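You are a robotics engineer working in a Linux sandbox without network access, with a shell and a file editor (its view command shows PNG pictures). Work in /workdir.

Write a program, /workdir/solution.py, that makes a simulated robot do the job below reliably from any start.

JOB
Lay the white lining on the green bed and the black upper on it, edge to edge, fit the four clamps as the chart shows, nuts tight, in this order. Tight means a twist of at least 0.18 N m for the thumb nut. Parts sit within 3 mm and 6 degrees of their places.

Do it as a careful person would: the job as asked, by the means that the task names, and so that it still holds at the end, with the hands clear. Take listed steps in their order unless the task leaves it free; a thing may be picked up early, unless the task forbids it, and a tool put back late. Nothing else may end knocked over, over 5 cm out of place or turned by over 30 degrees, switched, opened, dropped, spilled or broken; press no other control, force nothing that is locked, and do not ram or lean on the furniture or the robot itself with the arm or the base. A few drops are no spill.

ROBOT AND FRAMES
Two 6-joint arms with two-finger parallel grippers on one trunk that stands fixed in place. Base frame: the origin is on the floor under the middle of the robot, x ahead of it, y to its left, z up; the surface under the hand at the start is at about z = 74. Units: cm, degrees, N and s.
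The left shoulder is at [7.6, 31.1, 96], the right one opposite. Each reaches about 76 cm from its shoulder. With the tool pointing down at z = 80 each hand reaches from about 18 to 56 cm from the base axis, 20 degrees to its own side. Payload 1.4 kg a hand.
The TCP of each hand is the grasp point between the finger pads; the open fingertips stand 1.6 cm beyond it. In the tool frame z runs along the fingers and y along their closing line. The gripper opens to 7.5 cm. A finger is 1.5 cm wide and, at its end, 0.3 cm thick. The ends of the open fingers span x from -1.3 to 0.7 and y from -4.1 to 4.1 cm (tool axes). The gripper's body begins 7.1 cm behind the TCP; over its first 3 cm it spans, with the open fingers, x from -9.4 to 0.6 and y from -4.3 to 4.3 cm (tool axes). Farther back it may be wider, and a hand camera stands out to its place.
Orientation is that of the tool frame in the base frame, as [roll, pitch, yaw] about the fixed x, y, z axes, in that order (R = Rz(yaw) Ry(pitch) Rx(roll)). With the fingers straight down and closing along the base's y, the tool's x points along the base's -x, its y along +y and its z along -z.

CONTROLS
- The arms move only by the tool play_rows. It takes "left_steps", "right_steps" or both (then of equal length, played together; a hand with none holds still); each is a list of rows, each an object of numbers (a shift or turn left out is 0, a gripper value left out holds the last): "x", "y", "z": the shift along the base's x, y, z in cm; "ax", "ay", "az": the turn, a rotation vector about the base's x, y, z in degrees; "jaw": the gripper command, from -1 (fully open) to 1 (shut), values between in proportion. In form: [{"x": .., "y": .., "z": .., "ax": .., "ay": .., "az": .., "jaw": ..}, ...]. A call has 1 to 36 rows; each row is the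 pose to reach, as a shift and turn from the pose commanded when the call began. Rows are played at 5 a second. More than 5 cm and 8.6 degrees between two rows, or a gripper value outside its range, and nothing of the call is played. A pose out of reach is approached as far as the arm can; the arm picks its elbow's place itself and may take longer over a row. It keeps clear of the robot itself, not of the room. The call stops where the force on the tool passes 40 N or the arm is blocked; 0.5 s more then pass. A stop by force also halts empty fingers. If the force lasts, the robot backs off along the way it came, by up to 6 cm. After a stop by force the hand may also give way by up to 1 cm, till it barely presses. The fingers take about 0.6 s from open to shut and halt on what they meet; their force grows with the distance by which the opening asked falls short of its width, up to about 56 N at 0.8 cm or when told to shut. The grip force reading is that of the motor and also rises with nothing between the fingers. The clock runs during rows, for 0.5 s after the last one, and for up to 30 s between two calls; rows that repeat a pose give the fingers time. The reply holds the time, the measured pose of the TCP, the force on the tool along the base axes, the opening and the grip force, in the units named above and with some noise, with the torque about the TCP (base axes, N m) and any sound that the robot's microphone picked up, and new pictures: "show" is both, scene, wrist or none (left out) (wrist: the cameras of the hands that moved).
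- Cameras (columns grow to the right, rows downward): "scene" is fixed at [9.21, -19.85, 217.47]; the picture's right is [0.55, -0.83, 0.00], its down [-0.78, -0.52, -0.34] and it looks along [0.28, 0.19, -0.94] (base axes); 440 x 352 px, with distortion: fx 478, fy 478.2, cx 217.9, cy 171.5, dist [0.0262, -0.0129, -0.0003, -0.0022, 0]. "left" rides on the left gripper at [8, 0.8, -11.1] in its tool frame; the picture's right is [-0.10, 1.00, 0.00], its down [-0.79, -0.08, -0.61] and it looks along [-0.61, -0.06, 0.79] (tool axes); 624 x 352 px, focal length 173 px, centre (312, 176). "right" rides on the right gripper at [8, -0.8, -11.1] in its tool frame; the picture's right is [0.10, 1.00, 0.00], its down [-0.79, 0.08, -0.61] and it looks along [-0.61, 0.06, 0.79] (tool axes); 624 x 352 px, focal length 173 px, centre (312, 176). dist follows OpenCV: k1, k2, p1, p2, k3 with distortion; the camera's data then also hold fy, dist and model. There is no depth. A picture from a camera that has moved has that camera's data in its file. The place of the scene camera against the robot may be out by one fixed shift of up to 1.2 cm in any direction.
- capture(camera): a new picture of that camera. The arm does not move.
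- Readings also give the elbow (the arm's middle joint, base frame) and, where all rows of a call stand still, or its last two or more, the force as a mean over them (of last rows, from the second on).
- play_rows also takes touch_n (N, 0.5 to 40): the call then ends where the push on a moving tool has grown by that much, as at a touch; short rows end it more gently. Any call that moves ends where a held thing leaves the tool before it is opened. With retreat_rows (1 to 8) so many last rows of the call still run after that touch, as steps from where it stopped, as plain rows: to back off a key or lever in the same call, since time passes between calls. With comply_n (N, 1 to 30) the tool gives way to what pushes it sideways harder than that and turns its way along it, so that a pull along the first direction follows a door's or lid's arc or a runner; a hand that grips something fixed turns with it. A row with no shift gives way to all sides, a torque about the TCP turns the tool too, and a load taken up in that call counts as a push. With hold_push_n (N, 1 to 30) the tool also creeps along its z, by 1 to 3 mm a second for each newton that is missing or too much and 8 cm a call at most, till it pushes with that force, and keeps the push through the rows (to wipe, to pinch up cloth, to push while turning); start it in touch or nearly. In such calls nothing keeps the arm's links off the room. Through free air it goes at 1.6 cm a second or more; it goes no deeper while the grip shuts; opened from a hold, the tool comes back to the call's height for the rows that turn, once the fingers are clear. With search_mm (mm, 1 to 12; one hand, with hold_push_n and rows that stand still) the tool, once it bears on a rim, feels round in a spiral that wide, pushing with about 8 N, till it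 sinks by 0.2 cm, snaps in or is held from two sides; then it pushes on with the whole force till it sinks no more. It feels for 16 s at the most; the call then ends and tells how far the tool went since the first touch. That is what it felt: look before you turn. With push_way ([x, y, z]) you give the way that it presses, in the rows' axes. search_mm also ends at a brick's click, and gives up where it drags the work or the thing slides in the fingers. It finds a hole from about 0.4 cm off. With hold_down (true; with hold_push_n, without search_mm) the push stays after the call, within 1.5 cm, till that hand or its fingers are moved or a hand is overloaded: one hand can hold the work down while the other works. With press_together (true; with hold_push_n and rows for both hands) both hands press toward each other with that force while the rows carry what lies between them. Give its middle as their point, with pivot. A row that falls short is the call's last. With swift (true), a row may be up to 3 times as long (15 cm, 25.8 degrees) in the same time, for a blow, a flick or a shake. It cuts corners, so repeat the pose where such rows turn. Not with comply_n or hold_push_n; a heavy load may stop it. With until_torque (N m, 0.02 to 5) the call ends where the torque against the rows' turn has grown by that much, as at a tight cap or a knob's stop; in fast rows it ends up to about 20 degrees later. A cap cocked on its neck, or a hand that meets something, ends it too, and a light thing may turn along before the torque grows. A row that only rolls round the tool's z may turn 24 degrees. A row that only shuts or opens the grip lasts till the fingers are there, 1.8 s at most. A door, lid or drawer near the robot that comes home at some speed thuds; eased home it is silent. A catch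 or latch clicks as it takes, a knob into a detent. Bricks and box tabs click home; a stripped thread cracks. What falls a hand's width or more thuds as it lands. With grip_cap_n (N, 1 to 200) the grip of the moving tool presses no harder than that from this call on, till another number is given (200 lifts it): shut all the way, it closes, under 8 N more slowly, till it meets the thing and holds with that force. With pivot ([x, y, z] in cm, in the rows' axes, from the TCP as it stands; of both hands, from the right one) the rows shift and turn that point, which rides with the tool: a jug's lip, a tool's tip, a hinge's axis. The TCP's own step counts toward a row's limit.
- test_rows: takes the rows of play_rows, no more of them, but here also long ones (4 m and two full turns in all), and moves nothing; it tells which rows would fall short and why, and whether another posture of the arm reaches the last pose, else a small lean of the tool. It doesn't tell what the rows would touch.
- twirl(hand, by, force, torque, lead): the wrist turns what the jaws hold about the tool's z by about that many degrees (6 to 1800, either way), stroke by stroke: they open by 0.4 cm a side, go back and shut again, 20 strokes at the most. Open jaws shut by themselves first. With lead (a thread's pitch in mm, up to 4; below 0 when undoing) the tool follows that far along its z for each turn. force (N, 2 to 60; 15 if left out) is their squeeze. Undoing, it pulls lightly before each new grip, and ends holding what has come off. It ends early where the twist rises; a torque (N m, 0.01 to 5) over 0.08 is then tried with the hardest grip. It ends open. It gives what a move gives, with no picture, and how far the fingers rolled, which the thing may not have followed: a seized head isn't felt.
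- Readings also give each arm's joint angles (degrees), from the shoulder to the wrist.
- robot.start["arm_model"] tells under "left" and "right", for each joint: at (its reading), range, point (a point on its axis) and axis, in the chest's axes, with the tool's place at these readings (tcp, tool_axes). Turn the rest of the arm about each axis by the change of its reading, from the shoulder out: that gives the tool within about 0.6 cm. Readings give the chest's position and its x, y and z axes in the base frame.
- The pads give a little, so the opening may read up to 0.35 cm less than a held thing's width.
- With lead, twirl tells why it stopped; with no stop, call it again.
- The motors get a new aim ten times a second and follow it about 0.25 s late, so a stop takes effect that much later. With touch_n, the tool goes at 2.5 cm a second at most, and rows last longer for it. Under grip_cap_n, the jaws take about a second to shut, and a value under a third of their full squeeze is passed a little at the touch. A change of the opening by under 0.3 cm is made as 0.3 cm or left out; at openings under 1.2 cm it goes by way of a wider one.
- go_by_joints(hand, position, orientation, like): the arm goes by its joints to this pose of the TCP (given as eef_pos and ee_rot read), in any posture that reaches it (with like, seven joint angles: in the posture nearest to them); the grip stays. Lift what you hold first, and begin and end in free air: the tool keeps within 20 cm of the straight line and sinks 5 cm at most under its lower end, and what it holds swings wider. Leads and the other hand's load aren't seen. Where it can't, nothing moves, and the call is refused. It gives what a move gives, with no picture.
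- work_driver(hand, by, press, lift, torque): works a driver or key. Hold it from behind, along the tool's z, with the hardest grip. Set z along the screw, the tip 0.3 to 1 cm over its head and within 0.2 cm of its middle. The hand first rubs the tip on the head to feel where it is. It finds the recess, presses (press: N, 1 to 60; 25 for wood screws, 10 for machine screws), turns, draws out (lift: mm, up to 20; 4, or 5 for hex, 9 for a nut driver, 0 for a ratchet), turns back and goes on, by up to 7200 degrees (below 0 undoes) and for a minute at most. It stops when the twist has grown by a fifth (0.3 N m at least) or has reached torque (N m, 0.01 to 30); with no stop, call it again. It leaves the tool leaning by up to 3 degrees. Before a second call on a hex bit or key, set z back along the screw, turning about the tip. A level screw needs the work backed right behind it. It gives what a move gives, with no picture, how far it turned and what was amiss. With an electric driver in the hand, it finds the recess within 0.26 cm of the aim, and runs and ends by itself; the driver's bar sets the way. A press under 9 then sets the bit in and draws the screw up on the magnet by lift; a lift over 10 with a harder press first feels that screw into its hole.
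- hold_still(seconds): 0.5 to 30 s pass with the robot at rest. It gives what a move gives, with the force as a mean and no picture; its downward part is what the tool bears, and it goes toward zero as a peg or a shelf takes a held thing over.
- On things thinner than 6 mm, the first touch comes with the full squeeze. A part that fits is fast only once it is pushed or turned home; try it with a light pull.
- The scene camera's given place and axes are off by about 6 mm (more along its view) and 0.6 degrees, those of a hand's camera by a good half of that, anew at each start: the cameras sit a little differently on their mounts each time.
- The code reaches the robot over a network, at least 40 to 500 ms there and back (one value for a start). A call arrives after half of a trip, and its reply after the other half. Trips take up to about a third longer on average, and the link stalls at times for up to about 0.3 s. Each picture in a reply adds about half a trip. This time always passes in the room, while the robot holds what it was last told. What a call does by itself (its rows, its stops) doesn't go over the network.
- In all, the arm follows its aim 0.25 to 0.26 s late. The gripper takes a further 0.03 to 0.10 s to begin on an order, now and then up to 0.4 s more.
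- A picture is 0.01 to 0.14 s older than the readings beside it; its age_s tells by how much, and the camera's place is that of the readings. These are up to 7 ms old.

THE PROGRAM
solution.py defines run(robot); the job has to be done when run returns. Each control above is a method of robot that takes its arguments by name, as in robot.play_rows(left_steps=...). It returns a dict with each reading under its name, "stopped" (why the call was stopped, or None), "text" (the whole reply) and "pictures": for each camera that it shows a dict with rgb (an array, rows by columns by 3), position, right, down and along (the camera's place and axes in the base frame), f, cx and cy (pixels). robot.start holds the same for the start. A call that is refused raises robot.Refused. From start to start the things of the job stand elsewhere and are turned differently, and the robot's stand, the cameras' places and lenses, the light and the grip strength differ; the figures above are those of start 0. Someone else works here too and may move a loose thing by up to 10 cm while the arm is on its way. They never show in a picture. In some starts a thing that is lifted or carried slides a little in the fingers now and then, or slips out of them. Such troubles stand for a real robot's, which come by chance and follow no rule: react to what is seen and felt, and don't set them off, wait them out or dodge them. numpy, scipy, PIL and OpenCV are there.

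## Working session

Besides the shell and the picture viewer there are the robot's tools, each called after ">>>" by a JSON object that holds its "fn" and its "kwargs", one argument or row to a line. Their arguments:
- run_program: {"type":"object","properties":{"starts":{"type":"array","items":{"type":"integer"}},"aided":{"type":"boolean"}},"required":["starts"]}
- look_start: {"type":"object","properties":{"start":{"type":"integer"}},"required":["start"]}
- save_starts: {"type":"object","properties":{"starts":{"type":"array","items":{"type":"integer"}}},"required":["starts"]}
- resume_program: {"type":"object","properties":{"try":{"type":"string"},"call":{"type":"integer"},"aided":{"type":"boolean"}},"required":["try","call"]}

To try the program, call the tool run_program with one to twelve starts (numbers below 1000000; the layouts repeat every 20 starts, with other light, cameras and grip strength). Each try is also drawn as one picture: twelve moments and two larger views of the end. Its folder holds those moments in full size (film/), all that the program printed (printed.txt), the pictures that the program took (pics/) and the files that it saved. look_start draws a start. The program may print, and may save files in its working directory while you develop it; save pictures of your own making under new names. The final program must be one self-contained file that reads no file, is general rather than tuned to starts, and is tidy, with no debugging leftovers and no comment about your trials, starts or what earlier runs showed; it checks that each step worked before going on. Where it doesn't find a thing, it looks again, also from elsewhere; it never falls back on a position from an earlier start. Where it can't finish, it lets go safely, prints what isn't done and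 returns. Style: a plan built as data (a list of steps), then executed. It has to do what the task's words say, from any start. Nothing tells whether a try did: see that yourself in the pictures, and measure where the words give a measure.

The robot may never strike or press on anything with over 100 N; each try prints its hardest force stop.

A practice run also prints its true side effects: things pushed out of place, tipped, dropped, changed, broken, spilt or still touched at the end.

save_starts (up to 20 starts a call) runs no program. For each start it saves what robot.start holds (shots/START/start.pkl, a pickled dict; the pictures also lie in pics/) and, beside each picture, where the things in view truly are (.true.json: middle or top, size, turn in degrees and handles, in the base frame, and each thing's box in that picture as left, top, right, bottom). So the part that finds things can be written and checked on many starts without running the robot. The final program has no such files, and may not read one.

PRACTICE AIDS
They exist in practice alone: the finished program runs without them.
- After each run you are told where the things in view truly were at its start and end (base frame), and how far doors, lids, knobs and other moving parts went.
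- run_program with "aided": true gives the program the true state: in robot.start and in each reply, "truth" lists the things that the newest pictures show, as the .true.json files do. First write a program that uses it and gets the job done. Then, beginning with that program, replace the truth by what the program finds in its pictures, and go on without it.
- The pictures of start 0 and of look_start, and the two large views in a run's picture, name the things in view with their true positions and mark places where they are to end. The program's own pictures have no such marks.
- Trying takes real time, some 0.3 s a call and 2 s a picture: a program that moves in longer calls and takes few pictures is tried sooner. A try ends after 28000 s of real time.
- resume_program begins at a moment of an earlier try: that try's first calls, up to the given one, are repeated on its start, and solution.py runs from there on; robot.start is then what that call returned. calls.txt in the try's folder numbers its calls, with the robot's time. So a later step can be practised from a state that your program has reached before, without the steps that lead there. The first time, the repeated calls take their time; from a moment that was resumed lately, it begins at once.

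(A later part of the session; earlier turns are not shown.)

>>> {"fn": "run_program", "kwargs": {
  "starts": [209,210,211,212,213,214,215,216,217,218,219]
}}

```text
start 209: the program ran to its end; ended at 1199 s after 458 calls; force stops 0; side effects: none; picture: runs/079_start209/film.png
truly, at the start (base frame, cm): junior lining middle [35.2, 31.0, 74.1], its own corners [[43.5, 20.1, 74.1], [43.5, 41.9, 74.1], [25.4, 35.8, 74.1], [25.4, 26.2, 74.1]], 100% lying open; junior upper middle [35.2, -32.0, 74.2], its own corners [[43.5, -42.9, 74.2], [43.5, -21.1, 74.2], [25.4, -27.2, 74.2], [25.4, -36.8, 74.2]], 100% lying open; finger clamp middle [73.6, 35.1, 74.8], turned -17.0 degrees; finger clamp middle [52.3, 24.2, 74.8], turned 68.0 degrees; finger clamp middle [62.3, 30.8, 74.8], turned -13.0 degrees; finger clamp middle [55.2, -0.3, 74.8], turned 108.0 degrees; thumb nut middle [46.5, -19.7, 74.7], turned -112.0 degrees; thumb nut middle [54.7, -12.5, 74.7], turned -142.0 degrees; thumb nut middle [63.6, -32.8, 74.7], turned 15.0 degrees; thumb nut middle [55.8, -18.6, 74.7], turned 140.0 degrees; left insole middle [34.3, -53.7, 75.2], turned -90.0 degrees; left midsole middle [34.3, -63.5, 74.7], turned -90.0 degrees; side pad middle [49.5, -53.5, 74.4], turned -90.0 degrees; ball pad middle [49.5, -59.0, 74.4], turned -90.0 degrees; left outsole middle [34.3, -74.0, 74.5], turned -90.0 degrees; heel cushion middle [49.5, -65.0, 74.4], turned -90.0 degrees
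truly, at the end (base frame, cm): junior lining middle [38.6, -0.4, 75.2], its own corners [[46.7, -11.3, 75.2], [47.0, 10.3, 75.2], [29.1, 4.1, 75.2], [28.8, -4.9, 75.2]], 100% lying open; junior upper middle [38.8, -0.5, 75.5], its own corners [[47.0, -11.4, 75.5], [46.9, 10.4, 75.5], [29.0, 4.3, 75.4], [29.0, -5.1, 75.5]], 100% lying open; finger clamp middle [28.9, -8.6, 75.6], turned -128.0 degrees; finger clamp middle [40.8, 11.0, 75.6], turned 101.0 degrees; finger clamp middle [40.7, -11.9, 75.6], turned -101.0 degrees; finger clamp middle [28.9, 7.6, 75.6], turned 127.0 degrees; thumb nut middle [40.8, 10.9, 77.1], turned 22.0 degrees; thumb nut middle [40.8, -11.9, 77.1], turned 50.0 degrees; thumb nut middle [28.9, -8.5, 77.1], turned -170.0 degrees; thumb nut middle [28.9, 7.5, 77.1], turned 12.0 degrees; left insole middle [34.3, -53.7, 75.2], turned -90.0 degrees; left midsole middle [34.3, -63.5, 74.7], turned -90.0 degrees; side pad middle [49.5, -53.5, 74.4], turned -90.0 degrees; ball pad middle [49.5, -59.0, 74.4], turned -90.0 degrees; left outsole middle [34.3, -74.0, 74.5], turned -90.0 degrees; heel cushion middle [49.5, -65.0, 74.4], turned -90.0 degrees
Done: find the pallet.
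Done: find the chart.
Done: calibrate the left arm.
Done: calibrate the right arm.
Done: lay the lining.
Done: lay the upper.
Done: find the clamps and nuts.
Done: fit the heel left clamp.
Done: fit the heel right clamp.
Done: fit the toe left clamp.
Done: fit the toe right clamp.
Done: fit the heel left nut.
Done: fit the heel right nut.
Done: fit the toe left nut.
Done: fit the toe right nut.
Done: take the hands clear.

start 210: the program ran to its end; ended at 1048 s after 475 calls; force stops 0; side effects: none; picture: runs/079_start210/film.png
truly, at the start (base frame, cm): junior lining middle [30.2, 36.0, 74.1], its own corners [[38.5, 25.1, 74.1], [38.5, 46.9, 74.1], [20.4, 40.8, 74.1], [20.4, 31.2, 74.1]], 100% lying open; junior upper middle [30.2, -27.0, 74.2], its own corners [[38.5, -37.9, 74.2], [38.5, -16.1, 74.2], [20.4, -22.2, 74.2], [20.4, -31.8, 74.2]], 100% lying open; finger clamp middle [46.5, 26.7, 74.8], turned -66.0 degrees; finger clamp middle [43.1, 36.8, 74.8], turned 57.0 degrees; finger clamp middle [49.2, 15.7, 74.8], turned -101.0 degrees; finger clamp middle [52.1, 42.2, 74.8], turned -160.0 degrees; thumb nut middle [49.4, 1.6, 74.7], turned 31.0 degrees; thumb nut middle [52.0, -27.0, 74.7], turned -54.0 degrees; thumb nut middle [57.1, -22.0, 74.7], turned -66.0 degrees; thumb nut middle [48.9, -45.3, 74.7], turned 131.0 degrees; left insole middle [29.3, -48.7, 75.2], turned -90.0 degrees; left midsole middle [29.3, -58.5, 74.7], turned -90.0 degrees; side pad middle [44.5, -48.5, 74.4], turned -90.0 degrees; ball pad middle [44.5, -54.0, 74.4], turned -90.0 degrees; heel cushion middle [44.5, -60.0, 74.4], turned -90.0 degrees; shank middle [50.7, -54.0, 75.2], turned 0.0 degrees
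truly, at the end (base frame, cm): junior lining middle [33.6, 4.4, 75.2], its own corners [[41.6, -6.6, 75.2], [42.1, 15.2, 75.2], [24.1, 8.9, 75.2], [23.9, -0.2, 75.2]], 100% lying open; junior upper middle [33.7, 4.4, 75.5], its own corners [[41.8, -6.8, 75.5], [42.1, 15.2, 75.6], [24.0, 9.2, 75.4], [23.9, -0.1, 75.4]], 100% lying open; finger clamp middle [35.7, -7.0, 75.6], turned -100.0 degrees; finger clamp middle [23.9, -3.6, 75.6], turned -128.0 degrees; finger clamp middle [35.7, 16.0, 75.6], turned 100.0 degrees; finger clamp middle [23.8, 12.6, 75.6], turned 127.0 degrees; thumb nut middle [35.8, 15.9, 77.1], turned -118.0 degrees; thumb nut middle [35.8, -6.9, 77.1], turned -36.0 degrees; thumb nut middle [23.9, -3.5, 77.1], turned -32.0 degrees; thumb nut middle [23.9, 12.5, 77.1], turned 142.0 degrees; left insole middle [29.3, -48.7, 75.2], turned -90.0 degrees; left midsole middle [29.3, -58.5, 74.7], turned -90.0 degrees; side pad middle [44.5, -48.5, 74.4], turned -90.0 degrees; ball pad middle [44.5, -54.0, 74.4], turned -90.0 degrees; heel cushion middle [44.5, -60.0, 74.4], turned -90.0 degrees; shank middle [50.7, -54.0, 75.2], turned 0.0 degrees
Done: find the pallet.
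Done: find the chart.
Done: calibrate the left arm.
Done: calibrate the right arm.
Done: lay the lining.
Done: lay the upper.
Done: find the clamps and nuts.
Done: fit the heel left clamp.
Done: fit the heel right clamp.
Done: fit the toe left clamp.
Done: fit the toe right clamp.
Done: fit the heel left nut.
Done: fit the heel right nut.
Done: fit the toe left nut.
Done: fit the toe right nut.
Done: take the hands clear.

start 211: the program ran to its end; ended at 1234 s after 497 calls; force stops 0; side effects: none; picture: runs/079_start211/film.png
truly, at the start (base frame, cm): junior lining middle [30.2, 21.0, 74.1], its own corners [[38.5, 10.1, 74.1], [38.5, 31.9, 74.1], [20.4, 25.8, 74.1], [20.4, 16.2, 74.1]], 100% lying open; junior upper middle [30.2, -42.0, 74.2], its own corners [[38.5, -52.9, 74.2], [38.5, -31.1, 74.2], [20.4, -37.2, 74.2], [20.4, -46.8, 74.2]], 100% lying open; finger clamp middle [46.5, 25.4, 74.8], turned -145.0 degrees; finger clamp middle [42.3, 17.3, 74.8], turned -80.0 degrees; finger clamp middle [49.7, -3.5, 74.8], turned -23.0 degrees; finger clamp middle [49.2, -24.7, 74.8], turned 28.0 degrees; thumb nut middle [48.4, -44.4, 74.7], turned -97.0 degrees; thumb nut middle [51.9, -12.2, 74.7], turned -108.0 degrees; thumb nut middle [48.7, -49.4, 74.7], turned -66.0 degrees; thumb nut middle [46.9, -36.8, 74.7], turned 70.0 degrees; left insole middle [29.3, -63.7, 75.2], turned -90.0 degrees; insole rest middle [29.3, -63.7, 74.5], turned -90.0 degrees; side pad middle [44.5, -63.5, 74.4], turned -90.0 degrees; chart middle [66.6, -7.7, 87.3], turned -93.0 degrees; ball pad middle [44.5, -69.0, 74.4], turned -90.0 degrees
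truly, at the end (base frame, cm): junior lining middle [33.6, -10.5, 75.2], its own corners [[41.9, -21.2, 75.2], [42.0, 0.3, 75.2], [24.0, -5.9, 75.2], [23.8, -15.3, 75.2]], 100% lying open; junior upper middle [33.7, -10.5, 75.5], its own corners [[41.7, -21.6, 75.5], [42.1, 0.3, 75.5], [24.1, -5.7, 75.4], [23.9, -15.0, 75.5]], 100% lying open; finger clamp middle [23.8, -2.5, 75.6], turned 126.0 degrees; finger clamp middle [23.9, -18.6, 75.6], turned -127.0 degrees; finger clamp middle [35.8, -22.0, 75.6], turned -103.0 degrees; finger clamp middle [35.7, 1.0, 75.6], turned 101.0 degrees; thumb nut middle [23.9, -2.5, 77.1], turned -80.0 degrees; thumb nut middle [35.8, 0.9, 77.1], turned -160.0 degrees; thumb nut middle [23.9, -18.5, 77.1], turned 145.0 degrees; thumb nut middle [35.8, -21.9, 77.1], turned 157.0 degrees; left insole middle [29.3, -63.7, 75.2], turned -90.0 degrees; insole rest middle [29.3, -63.7, 74.5], turned -90.0 degrees; side pad middle [44.5, -63.5, 74.4], turned -90.0 degrees; left midsole middle [29.3, -73.5, 74.7], turned -90.0 degrees; ball pad middle [44.5, -69.0, 74.4], turned -90.0 degrees; shank middle [50.7, -69.0, 75.2], turned 0.0 degrees
Done: find the pallet.
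Done: find the chart.
Done: calibrate the left arm.
Done: calibrate the right arm.
Done: lay the lining.
Done: lay the upper.
Done: find the clamps and nuts.
Done: fit the heel left clamp.
Done: fit the heel right clamp.
Done: fit the toe left clamp.
Done: fit the toe right clamp.
Done: fit the heel left nut.
Done: fit the heel right nut.
Done: fit the toe left nut.
Done: fit the toe right nut.
Done: take the hands clear.

start 212: the program ran to its end; ended at 1039 s after 458 calls; force stops 0; side effects: none; picture: runs/079_start212/film.png
truly, at the start (base frame, cm): junior lining middle [30.2, 26.0, 74.1], its own corners [[38.5, 15.1, 74.1], [38.5, 36.9, 74.1], [20.4, 30.8, 74.1], [20.4, 21.2, 74.1]], 100% lying open; junior upper middle [30.2, -37.0, 74.2], its own corners [[38.5, -47.9, 74.2], [38.5, -26.1, 74.2], [20.4, -32.2, 74.2], [20.4, -41.8, 74.2]], 100% lying open; finger clamp middle [58.2, 22.9, 74.8], turned 99.0 degrees; finger clamp middle [48.1, 22.4, 74.8], turned -51.0 degrees; finger clamp middle [51.4, -2.0, 74.8], turned 18.0 degrees; finger clamp middle [51.1, 13.8, 74.8], turned 107.0 degrees; thumb nut middle [57.6, -35.2, 74.7], turned 177.0 degrees; thumb nut middle [63.3, -37.7, 74.7], turned -78.0 degrees; thumb nut middle [48.7, -14.8, 74.7], turned -149.0 degrees; thumb nut middle [49.4, -27.3, 74.7], turned -122.0 degrees; left insole middle [29.3, -58.7, 75.2], turned -90.0 degrees; left midsole middle [29.3, -68.5, 74.7], turned -90.0 degrees; side pad middle [44.5, -58.5, 74.4], turned -90.0 degrees; ball pad middle [44.5, -64.0, 74.4], turned -90.0 degrees; heel cushion middle [44.5, -70.0, 74.4], turned -90.0 degrees; left outsole middle [29.3, -79.0, 74.5], turned -90.0 degrees
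truly, at the end (base frame, cm): junior lining middle [33.6, -5.5, 75.2], its own corners [[41.6, -16.7, 75.2], [41.9, 5.4, 75.2], [24.0, -1.0, 75.2], [23.9, -10.0, 75.2]], 100% lying open; junior upper middle [33.7, -5.5, 75.5], its own corners [[41.7, -16.6, 75.5], [42.2, 5.3, 75.5], [24.0, -0.6, 75.4], [23.8, -9.9, 75.5]], 100% lying open; finger clamp middle [23.8, -13.6, 75.6], turned -127.0 degrees; finger clamp middle [35.7, -16.9, 75.6], turned -102.0 degrees; finger clamp middle [35.7, 5.9, 75.6], turned 101.0 degrees; finger clamp middle [23.8, 2.6, 75.6], turned 127.0 degrees; thumb nut middle [23.9, 2.5, 77.1], turned -10.0 degrees; thumb nut middle [23.9, -13.5, 77.1], turned -6.0 degrees; thumb nut middle [35.8, 5.9, 77.1], turned -16.0 degrees; thumb nut middle [35.8, -16.9, 77.1], turned -67.0 degrees; left insole middle [29.3, -58.7, 75.2], turned -90.0 degrees; side pad middle [44.5, -58.5, 74.4], turned -90.0 degrees; left midsole middle [29.3, -68.5, 74.7], turned -90.0 degrees; ball pad middle [44.5, -64.0, 74.4], turned -90.0 degrees; shank middle [50.7, -64.0, 75.2], turned 0.0 degrees; shank rest middle [50.7, -64.0, 74.5], turned -90.0 degrees
Done: find the pallet.
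Done: find the chart.
Done: calibrate the left arm.
Done: calibrate the right arm.
Done: lay the lining.
Done: lay the upper.
Done: find the clamps and nuts.
Done: fit the heel left clamp.
Done: fit the heel right clamp.
Done: fit the toe left clamp.
Done: fit the toe right clamp.
Done: fit the heel left nut.
Done: fit the heel right nut.
Done: fit the toe left nut.
Done: fit the toe right nut.
Done: take the hands clear.

start 213: the program ran to its end; ended at 961 s after 413 calls; force stops 0; side effects: none; picture: runs/079_start213/film.png
truly, at the start (base frame, cm): junior lining middle [35.2, 31.0, 74.1], its own corners [[43.5, 20.1, 74.1], [43.5, 41.9, 74.1], [25.4, 35.8, 74.1], [25.4, 26.2, 74.1]], 100% lying open; junior upper middle [35.2, -32.0, 74.2], its own corners [[43.5, -42.9, 74.2], [43.5, -21.1, 74.2], [25.4, -27.2, 74.2], [25.4, -36.8, 74.2]], 100% lying open; finger clamp middle [61.6, 16.7, 74.8], turned -113.0 degrees; finger clamp middle [51.9, 17.1, 74.8], turned -1.0 degrees; finger clamp middle [49.8, 39.9, 74.8], turned -165.0 degrees; finger clamp middle [68.2, 36.2, 74.8], turned -119.0 degrees; thumb nut middle [54.5, -29.5, 74.7], turned -25.0 degrees; thumb nut middle [54.3, -3.7, 74.7], turned 148.0 degrees; thumb nut middle [55.3, -11.3, 74.7], turned 120.0 degrees; thumb nut middle [45.9, -21.2, 74.7], turned -119.0 degrees; chart middle [71.9, -9.6, 87.3], turned -92.0 degrees
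truly, at the end (base frame, cm): junior lining middle [38.7, -0.4, 75.2], its own corners [[46.9, -11.2, 75.2], [47.1, 10.3, 75.2], [29.1, 4.2, 75.2], [28.9, -5.1, 75.2]], 100% lying open; junior upper middle [38.8, -0.5, 75.5], its own corners [[46.9, -11.6, 75.5], [47.1, 10.4, 75.5], [29.0, 4.2, 75.4], [29.0, -5.1, 75.5]], 100% lying open; finger clamp middle [28.8, 7.6, 75.6], turned 127.0 degrees; finger clamp middle [40.8, -12.0, 75.6], turned -103.0 degrees; finger clamp middle [40.7, 11.0, 75.6], turned 100.0 degrees; finger clamp middle [28.9, -8.6, 75.6], turned -127.0 degrees; thumb nut middle [28.9, -8.5, 77.1], turned -1.0 degrees; thumb nut middle [28.9, 7.5, 77.1], turned -69.0 degrees; thumb nut middle [40.8, -11.9, 77.1], turned -32.0 degrees; thumb nut middle [40.8, 10.9, 77.1], turned 91.0 degrees; left insole middle [34.4, -53.6, 75.2], turned -90.0 degrees; left midsole middle [34.4, -63.4, 74.7], turned -90.0 degrees; side pad middle [49.5, -53.5, 74.4], turned -90.0 degrees; ball pad middle [49.5, -59.0, 74.4], turned -90.0 degrees; heel cushion middle [49.5, -65.0, 74.4], turned -90.0 degrees; left outsole middle [34.4, -73.9, 74.5], turned -90.0 degrees
Done: find the pallet.
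Done: find the chart.
Done: calibrate the left arm.
Done: calibrate the right arm.
Done: lay the lining.
Done: lay the upper.
Done: find the clamps and nuts.
Done: fit the heel left clamp.
Done: fit the heel right clamp.
Done: fit the toe left clamp.
Done: fit the toe right clamp.
Done: fit the heel left nut.
Done: fit the heel right nut.
Done: fit the toe left nut.
Done: fit the toe right nut.
Done: take the hands clear.

start 214: the program ran to its end; ended at 1449 s after 581 calls; force stops 0; side effects: none; picture: runs/079_start214/film.png
truly, at the start (base frame, cm): junior lining middle [30.2, 31.0, 74.1], its own corners [[38.5, 20.1, 74.1], [38.5, 41.9, 74.1], [20.4, 35.8, 74.1], [20.4, 26.2, 74.1]], 100% lying open; junior upper middle [30.2, -32.0, 74.2], its own corners [[38.5, -42.9, 74.2], [38.5, -21.1, 74.2], [20.4, -27.2, 74.2], [20.4, -36.8, 74.2]], 100% lying open; finger clamp middle [53.9, 24.4, 74.8], turned 5.0 degrees; finger clamp middle [47.5, -5.0, 74.8], turned -3.0 degrees; finger clamp middle [43.9, 25.9, 74.8], turned 118.0 degrees; thumb nut middle [43.0, -45.1, 74.7], turned 62.0 degrees; thumb nut middle [64.4, -31.8, 74.7], turned -97.0 degrees; thumb nut middle [49.1, -33.7, 74.7], turned -24.0 degrees; thumb nut middle [42.2, -22.1, 74.7], turned -128.0 degrees; left insole middle [29.3, -53.7, 75.2], turned -90.0 degrees; insole rest middle [29.3, -53.7, 74.5], turned -90.0 degrees; left midsole middle [29.3, -63.5, 74.7], turned -90.0 degrees; side pad middle [44.5, -53.5, 74.4], turned -90.0 degrees; ball pad middle [44.5, -59.0, 74.4], turned -90.0 degrees; chart middle [64.8, -2.9, 87.3], turned -82.0 degrees; left outsole middle [29.3, -74.0, 74.5], turned -90.0 degrees
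truly, at the end (base frame, cm): junior lining middle [33.6, -0.4, 75.2], its own corners [[41.8, -11.1, 75.2], [41.9, 10.5, 75.2], [24.0, 4.0, 75.2], [23.9, -5.1, 75.2]], 100% lying open; junior upper middle [33.6, -0.5, 75.5], its own corners [[41.8, -11.5, 75.5], [42.0, 10.4, 75.5], [23.9, 4.4, 75.4], [23.8, -5.0, 75.5]], 100% lying open; finger clamp middle [35.8, -12.0, 75.6], turned -101.0 degrees; finger clamp middle [23.8, -8.6, 75.6], turned -128.0 degrees; finger clamp middle [23.9, 7.6, 75.6], turned 127.0 degrees; finger clamp middle [35.7, 11.0, 75.6], turned 101.0 degrees; thumb nut middle [35.8, -11.9, 77.1], turned 135.0 degrees; thumb nut middle [23.9, 7.5, 77.1], turned -20.0 degrees; thumb nut middle [23.9, -8.5, 77.1], turned -103.0 degrees; thumb nut middle [35.8, 10.9, 77.1], turned -22.0 degrees; left insole middle [29.3, -53.7, 75.2], turned -90.0 degrees; insole rest middle [29.3, -53.7, 74.5], turned -90.0 degrees; left midsole middle [29.3, -63.5, 74.7], turned -90.0 degrees; side pad middle [44.5, -53.5, 74.4], turned -90.0 degrees; ball pad middle [44.5, -59.0, 74.4], turned -90.0 degrees; heel cushion middle [44.5, -65.0, 74.4], turned -90.0 degrees
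Done: find the pallet.
Done: find the chart.
Done: calibrate the left arm.
Done: calibrate the right arm.
Done: lay the lining.
Done: lay the upper.
Done: find the clamps and nuts.
Done: fit the heel left clamp.
Done: fit the heel right clamp.
Done: fit the toe left clamp.
Done: fit the toe right clamp.
Done: fit the heel left nut.
A nut has slipped out of the fingers.
Done: fit the heel right nut.
Done: fit the toe left nut.
Done: fit the toe right nut.
Done: take the hands clear.

start 215: the program ran to its end; ended at 979 s after 416 calls; force stops 0; side effects: none; picture: runs/079_start215/film.png
truly, at the start (base frame, cm): junior lining middle [35.2, 31.0, 74.1], its own corners [[43.5, 20.1, 74.1], [43.5, 41.9, 74.1], [25.4, 35.8, 74.1], [25.4, 26.2, 74.1]], 100% lying open; junior upper middle [35.2, -32.0, 74.2], its own corners [[43.5, -42.9, 74.2], [43.5, -21.1, 74.2], [25.4, -27.2, 74.2], [25.4, -36.8, 74.2]], 100% lying open; finger clamp middle [48.5, 31.7, 74.8], turned -148.0 degrees; finger clamp middle [52.0, 18.6, 74.8], turned 140.0 degrees; finger clamp middle [62.0, 25.2, 74.8], turned 8.0 degrees; finger clamp middle [53.9, 10.3, 74.8], turned -13.0 degrees; thumb nut middle [52.9, -16.5, 74.7], turned 58.0 degrees; thumb nut middle [42.6, -46.0, 74.7], turned 82.0 degrees; thumb nut middle [47.3, -23.1, 74.7], turned 167.0 degrees; thumb nut middle [54.1, -23.9, 74.7], turned 121.0 degrees; left insole middle [34.4, -53.6, 75.2], turned -90.0 degrees; left midsole middle [34.4, -63.4, 74.7], turned -90.0 degrees; side pad middle [49.5, -53.5, 74.4], turned -90.0 degrees; ball pad middle [49.5, -59.0, 74.4], turned -90.0 degrees; left outsole middle [34.4, -73.9, 74.5], turned -90.0 degrees; heel cushion middle [49.5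, -65.0, 74.4], turned -90.0 degrees
truly, at the end (base frame, cm): junior lining middle [38.7, -0.5, 75.2], its own corners [[46.9, -11.4, 75.2], [47.0, 10.4, 75.2], [29.0, 4.1, 75.2], [28.9, -5.1, 75.2]], 100% lying open; junior upper middle [38.7, -0.5, 75.5], its own corners [[46.9, -11.5, 75.5], [47.0, 10.3, 75.5], [28.9, 4.2, 75.4], [28.9, -5.2, 75.5]], 100% lying open; finger clamp middle [28.8, 7.7, 75.6], turned 128.0 degrees; finger clamp middle [40.7, 11.0, 75.6], turned 101.0 degrees; finger clamp middle [28.9, -8.6, 75.6], turned -128.0 degrees; finger clamp middle [40.7, -12.0, 75.6], turned -101.0 degrees; thumb nut middle [40.8, 10.9, 77.1], turned -97.0 degrees; thumb nut middle [28.9, -8.5, 77.1], turned -170.0 degrees; thumb nut middle [40.8, -11.9, 77.1], turned -80.0 degrees; thumb nut middle [28.9, 7.5, 77.1], turned 161.0 degrees; left insole middle [34.4, -53.6, 75.2], turned -90.0 degrees; left midsole middle [34.4, -63.4, 74.7], turned -90.0 degrees; side pad middle [49.5, -53.5, 74.4], turned -90.0 degrees; ball pad middle [49.5, -59.0, 74.4], turned -90.0 degrees; left outsole middle [34.4, -73.9, 74.5], turned -90.0 degrees; heel cushion middle [49.5, -65.0, 74.4], turned -90.0 degrees
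Done: find the pallet.
Done: find the chart.
Done: calibrate the left arm.
Done: calibrate the right arm.
Done: lay the lining.
Done: lay the upper.
Done: find the clamps and nuts.
Done: fit the heel left clamp.
Done: fit the heel right clamp.
Done: fit the toe left clamp.
Done: fit the toe right clamp.
Done: fit the heel left nut.
Done: fit the heel right nut.
Done: fit the toe left nut.
Done: fit the toe right nut.
Done: take the hands clear.

start 216: the program ran to its end; ended at 1008 s after 397 calls; force stops 0; side effects: none; picture: runs/079_start216/film.png
truly, at the start (base frame, cm): junior lining middle [30.2, 31.0, 74.1], its own corners [[38.5, 20.1, 74.1], [38.5, 41.9, 74.1], [20.4, 35.8, 74.1], [20.4, 26.2, 74.1]], 100% lying open; junior upper middle [30.2, -32.0, 74.2], its own corners [[38.5, -42.9, 74.2], [38.5, -21.1, 74.2], [20.4, -27.2, 74.2], [20.4, -36.8, 74.2]], 100% lying open; finger clamp middle [48.4, 28.9, 74.8], turned 131.0 degrees; finger clamp middle [49.8, 9.7, 74.8], turned -138.0 degrees; finger clamp middle [48.7, 18.0, 74.8], turned -113.0 degrees; finger clamp middle [49.1, 1.8, 74.8], turned -69.0 degrees; thumb nut middle [48.3, -11.3, 74.7], turned -162.0 degrees; thumb nut middle [40.5, -44.2, 74.7], turned -164.0 degrees; thumb nut middle [53.3, -28.1, 74.7], turned 154.0 degrees; thumb nut middle [47.3, -22.5, 74.7], turned -108.0 degrees; chart middle [66.1, 9.6, 87.3], turned -86.0 degrees; left insole middle [29.3, -53.7, 75.2], turned -90.0 degrees; insole rest middle [29.3, -53.7, 74.5], turned -90.0 degrees
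truly, at the end (base frame, cm): junior lining middle [33.6, -0.4, 75.2], its own corners [[41.8, -11.1, 75.2], [42.1, 10.2, 75.2], [24.0, 4.3, 75.2], [23.8, -5.0, 75.2]], 100% lying open; junior upper middle [33.6, -0.4, 75.5], its own corners [[41.7, -11.5, 75.5], [42.0, 10.4, 75.5], [23.9, 4.4, 75.4], [23.8, -5.0, 75.5]], 100% lying open; finger clamp middle [23.9, 7.6, 75.6], turned 127.0 degrees; finger clamp middle [35.7, 11.0, 75.6], turned 101.0 degrees; finger clamp middle [35.8, -12.0, 75.6], turned -101.0 degrees; finger clamp middle [23.9, -8.6, 75.6], turned -128.0 degrees; thumb nut middle [35.8, 10.9, 77.1], turned -23.0 degrees; thumb nut middle [23.9, -8.5, 77.1], turned -91.0 degrees; thumb nut middle [23.9, 7.5, 77.1], turned 113.0 degrees; thumb nut middle [35.8, -11.9, 77.1], turned 7.0 degrees; left insole middle [29.3, -53.7, 75.2], turned -90.0 degrees; insole rest middle [29.3, -53.7, 74.5], turned -90.0 degrees; left midsole middle [29.3, -63.5, 74.7], turned -90.0 degrees; side pad middle [44.5, -53.5, 74.4], turned -90.0 degrees; ball pad middle [44.5, -59.0, 74.4], turned -90.0 degrees; heel cushion middle [44.5, -65.0, 74.4], turned -90.0 degrees
Done: find the pallet.
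Done: find the chart.
Done: calibrate the left arm.
Done: calibrate the right arm.
Done: lay the lining.
Done: lay the upper.
Done: find the clamps and nuts.
Done: fit the heel left clamp.
Done: fit the heel right clamp.
Done: fit the toe left clamp.
Done: fit the toe right clamp.
Done: fit the heel left nut.
Done: fit the heel right nut.
Done: fit the toe left nut.
Done: fit the toe right nut.
Done: take the hands clear.

start 217: the program ran to its end; ended at 1058 s after 468 calls; force stops 0; side effects: none; picture: runs/079_start217/film.png
truly, at the start (base frame, cm): junior lining middle [35.2, 31.0, 74.1], its own corners [[43.5, 20.1, 74.1], [43.5, 41.9, 74.1], [25.4, 35.8, 74.1], [25.4, 26.2, 74.1]], 100% lying open; junior upper middle [35.2, -32.0, 74.2], its own corners [[43.5, -42.9, 74.2], [43.5, -21.1, 74.2], [25.4, -27.2, 74.2], [25.4, -36.8, 74.2]], 100% lying open; finger clamp middle [50.0, 40.6, 74.8], turned -50.0 degrees; finger clamp middle [59.7, 29.0, 74.8], turned -117.0 degrees; finger clamp middle [49.3, 31.7, 74.8], turned -29.0 degrees; finger clamp middle [52.2, 16.3, 74.8], turned -42.0 degrees; thumb nut middle [64.4, -30.1, 74.7], turned 100.0 degrees; thumb nut middle [47.3, -29.7, 74.7], turned -73.0 degrees; thumb nut middle [52.5, -7.3, 74.7], turned -39.0 degrees; thumb nut middle [49.7, -21.0, 74.7], turned -24.0 degrees; left insole middle [34.3, -53.7, 75.2], turned -90.0 degrees; left midsole middle [34.3, -63.5, 74.7], turned -90.0 degrees; side pad middle [49.5, -53.5, 74.4], turned -90.0 degrees; heel cushion middle [49.5, -65.0, 74.4], turned -90.0 degrees; chart middle [69.6, 0.6, 87.3], turned -81.0 degrees; shank middle [55.7, -59.0, 75.2], turned 0.0 degrees
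truly, at the end (base frame, cm): junior lining middle [38.6, -0.5, 75.2], its own corners [[46.8, -11.3, 75.2], [47.2, 10.2, 75.2], [29.0, 4.3, 75.2], [28.8, -5.1, 75.2]], 100% lying open; junior upper middle [38.8, -0.5, 75.5], its own corners [[47.0, -11.6, 75.5], [47.2, 10.3, 75.5], [29.1, 4.3, 75.4], [29.0, -5.1, 75.5]], 100% lying open; finger clamp middle [40.7, 11.0, 75.6], turned 101.0 degrees; finger clamp middle [28.8, -8.5, 75.6], turned -127.0 degrees; finger clamp middle [40.7, -11.9, 75.6], turned -102.0 degrees; finger clamp middle [28.9, 7.6, 75.6], turned 127.0 degrees; thumb nut middle [28.9, -8.5, 77.1], turned -83.0 degrees; thumb nut middle [28.9, 7.5, 77.1], turned 75.0 degrees; thumb nut middle [40.8, 10.9, 77.1], turned 172.0 degrees; thumb nut middle [40.8, -11.9, 77.1], turned 82.0 degrees; left insole middle [34.3, -53.7, 75.2], turned -90.0 degrees; left midsole middle [34.3, -63.5, 74.7], turned -90.0 degrees; side pad middle [49.5, -53.5, 74.4], turned -90.0 degrees; ball pad middle [49.5, -59.0, 74.4], turned -90.0 degrees; left outsole middle [34.3, -74.0, 74.5], turned -90.0 degrees; heel cushion middle [49.5, -65.0, 74.4], turned -90.0 degrees
Done: find the pallet.
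Done: find the chart.
Done: calibrate the left arm.
Done: calibrate the right arm.
Done: lay the lining.
Done: lay the upper.
Done: find the clamps and nuts.
Done: fit the heel left clamp.
Done: fit the heel right clamp.
Done: fit the toe left clamp.
Done: fit the toe right clamp.
Done: fit the heel left nut.
Done: fit the heel right nut.
Done: fit the toe left nut.
Done: fit the toe right nut.
Done: take the hands clear.

start 218: the program ran to its end; ended at 1072 s after 446 calls; force stops 0; side effects: none; picture: runs/079_start218/film.png
truly, at the start (base frame, cm): junior lining middle [30.2, 31.0, 74.1], its own corners [[38.5, 20.1, 74.1], [38.5, 41.9, 74.1], [20.4, 35.8, 74.1], [20.4, 26.2, 74.1]], 100% lying open; junior upper middle [30.2, -32.0, 74.2], its own corners [[38.5, -42.9, 74.2], [38.5, -21.1, 74.2], [20.4, -27.2, 74.2], [20.4, -36.8, 74.2]], 100% lying open; finger clamp middle [51.9, 13.9, 74.8], turned -57.0 degrees; finger clamp middle [49.9, 34.1, 74.8], turned -82.0 degrees; finger clamp middle [61.2, 24.4, 74.8], turned -63.0 degrees; finger clamp middle [46.1, 23.8, 74.8], turned 178.0 degrees; thumb nut middle [48.4, -5.0, 74.7], turned 23.0 degrees; thumb nut middle [55.7, -38.2, 74.7], turned -126.0 degrees; thumb nut middle [44.3, -35.5, 74.7], turned 38.0 degrees; thumb nut middle [49.1, -14.7, 74.7], turned 68.0 degrees; chart middle [66.1, -2.6, 87.3], turned -91.0 degrees; left insole middle [29.4, -53.7, 75.2], turned -90.0 degrees
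truly, at the end (base frame, cm): junior lining middle [33.6, -0.4, 75.2], its own corners [[41.8, -11.2, 75.2], [42.1, 10.3, 75.2], [24.0, 4.2, 75.2], [23.8, -5.1, 75.2]], 100% lying open; junior upper middle [33.6, -0.6, 75.5], its own corners [[41.9, -11.6, 75.5], [41.9, 10.3, 75.5], [23.9, 4.1, 75.4], [23.9, -5.3, 75.4]], 100% lying open; finger clamp middle [35.8, -12.0, 75.6], turned -101.0 degrees; finger clamp middle [23.9, -8.6, 75.6], turned -129.0 degrees; finger clamp middle [23.9, 7.6, 75.6], turned 129.0 degrees; finger clamp middle [35.7, 11.1, 75.6], turned 100.0 degrees; thumb nut middle [35.8, 10.9, 77.1], turned 90.0 degrees; thumb nut middle [23.9, -8.5, 77.1], turned 67.0 degrees; thumb nut middle [23.9, 7.5, 77.1], turned -76.0 degrees; thumb nut middle [35.8, -11.9, 77.1], turned 97.0 degrees; left insole middle [29.4, -53.7, 75.2], turned -90.0 degrees; left midsole middle [29.4, -63.5, 74.7], turned -90.0 degrees; side pad middle [44.5, -53.5, 74.4], turned -90.0 degrees; ball pad middle [44.5, -59.0, 74.4], turned -90.0 degrees; heel cushion middle [44.5, -65.0, 74.4], turned -90.0 degrees; shank middle [50.7, -59.0, 75.2], turned 0.0 degrees
Done: find the pallet.
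Done: find the chart.
Done: calibrate the left arm.
Done: calibrate the right arm.
Done: lay the lining.
Done: lay the upper.
Done: find the clamps and nuts.
Done: fit the heel left clamp.
Done: fit the heel right clamp.
A clamp has slipped out of the fingers.
Done: fit the toe left clamp.
Done: fit the toe right clamp.
Done: fit the heel left nut.
Done: fit the heel right nut.
Done: fit the toe left nut.
Done: fit the toe right nut.
Done: take the hands clear.

start 219: the program ran to its end; ended at 159 s after 58 calls; force stops 0; side effects: none; picture: runs/079_start219/film.png
truly, at the start (base frame, cm): junior lining middle [30.2, 36.0, 74.1], its own corners [[38.5, 25.1, 74.1], [38.5, 46.9, 74.1], [20.4, 40.8, 74.1], [20.4, 31.2, 74.1]], 100% lying open; junior upper middle [30.2, -27.0, 74.2], its own corners [[38.5, -37.9, 74.2], [38.5, -16.1, 74.2], [20.4, -22.2, 74.2], [20.4, -31.8, 74.2]], 100% lying open; finger clamp middle [43.6, 27.4, 74.8], turned -140.0 degrees; finger clamp middle [66.9, 32.6, 74.8], turned 85.0 degrees; finger clamp middle [53.2, 32.0, 74.8], turned 73.0 degrees; finger clamp middle [49.8, 16.8, 74.8], turned -128.0 degrees; thumb nut middle [53.4, -37.0, 74.7], turned -170.0 degrees; thumb nut middle [50.0, -4.0, 74.7], turned -149.0 degrees; thumb nut middle [43.2, -23.2, 74.7], turned 151.0 degrees; thumb nut middle [49.3, -18.6, 74.7], turned -90.0 degrees; left insole middle [29.4, -48.7, 75.2], turned -90.0 degrees; left midsole middle [29.4, -58.5, 74.7], turned -90.0 degrees; side pad middle [44.5, -48.5, 74.4], turned -90.0 degrees; ball pad middle [44.5, -54.0, 74.4], turned -90.0 degrees; heel cushion middle [44.5, -60.0, 74.4], turned -90.0 degrees; left outsole middle [29.4, -69.0, 74.5], turned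 -90.0 degrees
truly, at the end (base frame, cm): junior lining middle [33.9, 39.7, 75.6], its own corners [[45.3, 36.9, 74.1], [28.7, 34.3, 74.1], [27.2, 36.8, 75.6], [34.8, 33.9, 74.3]], 58% lying open; junior upper middle [30.2, -27.0, 74.2], its own corners [[38.5, -37.9, 74.2], [38.5, -16.1, 74.2], [20.4, -22.2, 74.2], [20.4, -31.8, 74.2]], 100% lying open; finger clamp middle [43.6, 27.4, 74.8], turned -140.0 degrees; finger clamp middle [66.9, 32.6, 74.8], turned 85.0 degrees; finger clamp middle [53.2, 32.0, 74.8], turned 73.0 degrees; finger clamp middle [49.8, 16.8, 74.8], turned -128.0 degrees; thumb nut middle [53.4, -37.0, 74.7], turned -170.0 degrees; thumb nut middle [50.0, -4.0, 74.7], turned -149.0 degrees; thumb nut middle [43.2, -23.2, 74.7], turned 151.0 degrees; thumb nut middle [49.3, -18.6, 74.7], turned -90.0 degrees; left insole middle [29.4, -48.7, 75.2], turned -90.0 degrees; left midsole middle [29.4, -58.5, 74.7], turned -90.0 degrees; side pad middle [44.5, -48.5, 74.4], turned -90.0 degrees; ball pad middle [44.5, -54.0, 74.4], turned -90.0 degrees; heel cushion middle [44.5, -60.0, 74.4], turned -90.0 degrees; left outsole middle [29.4, -69.0, 74.5], turned -90.0 degrees
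Done: find the pallet.
Done: find the chart.
Done: calibrate the left arm.
Done: calibrate the right arm.
Giving up, as the lining isn't in sight.
Not done: lay the lining; lay the upper; find the clamps and nuts; fit the heel left clamp; fit the heel right clamp; fit the toe left clamp; fit the toe right clamp; fit the heel left nut; fit the heel right nut; fit the toe left nut; fit the toe right nut; take the hands clear.
```

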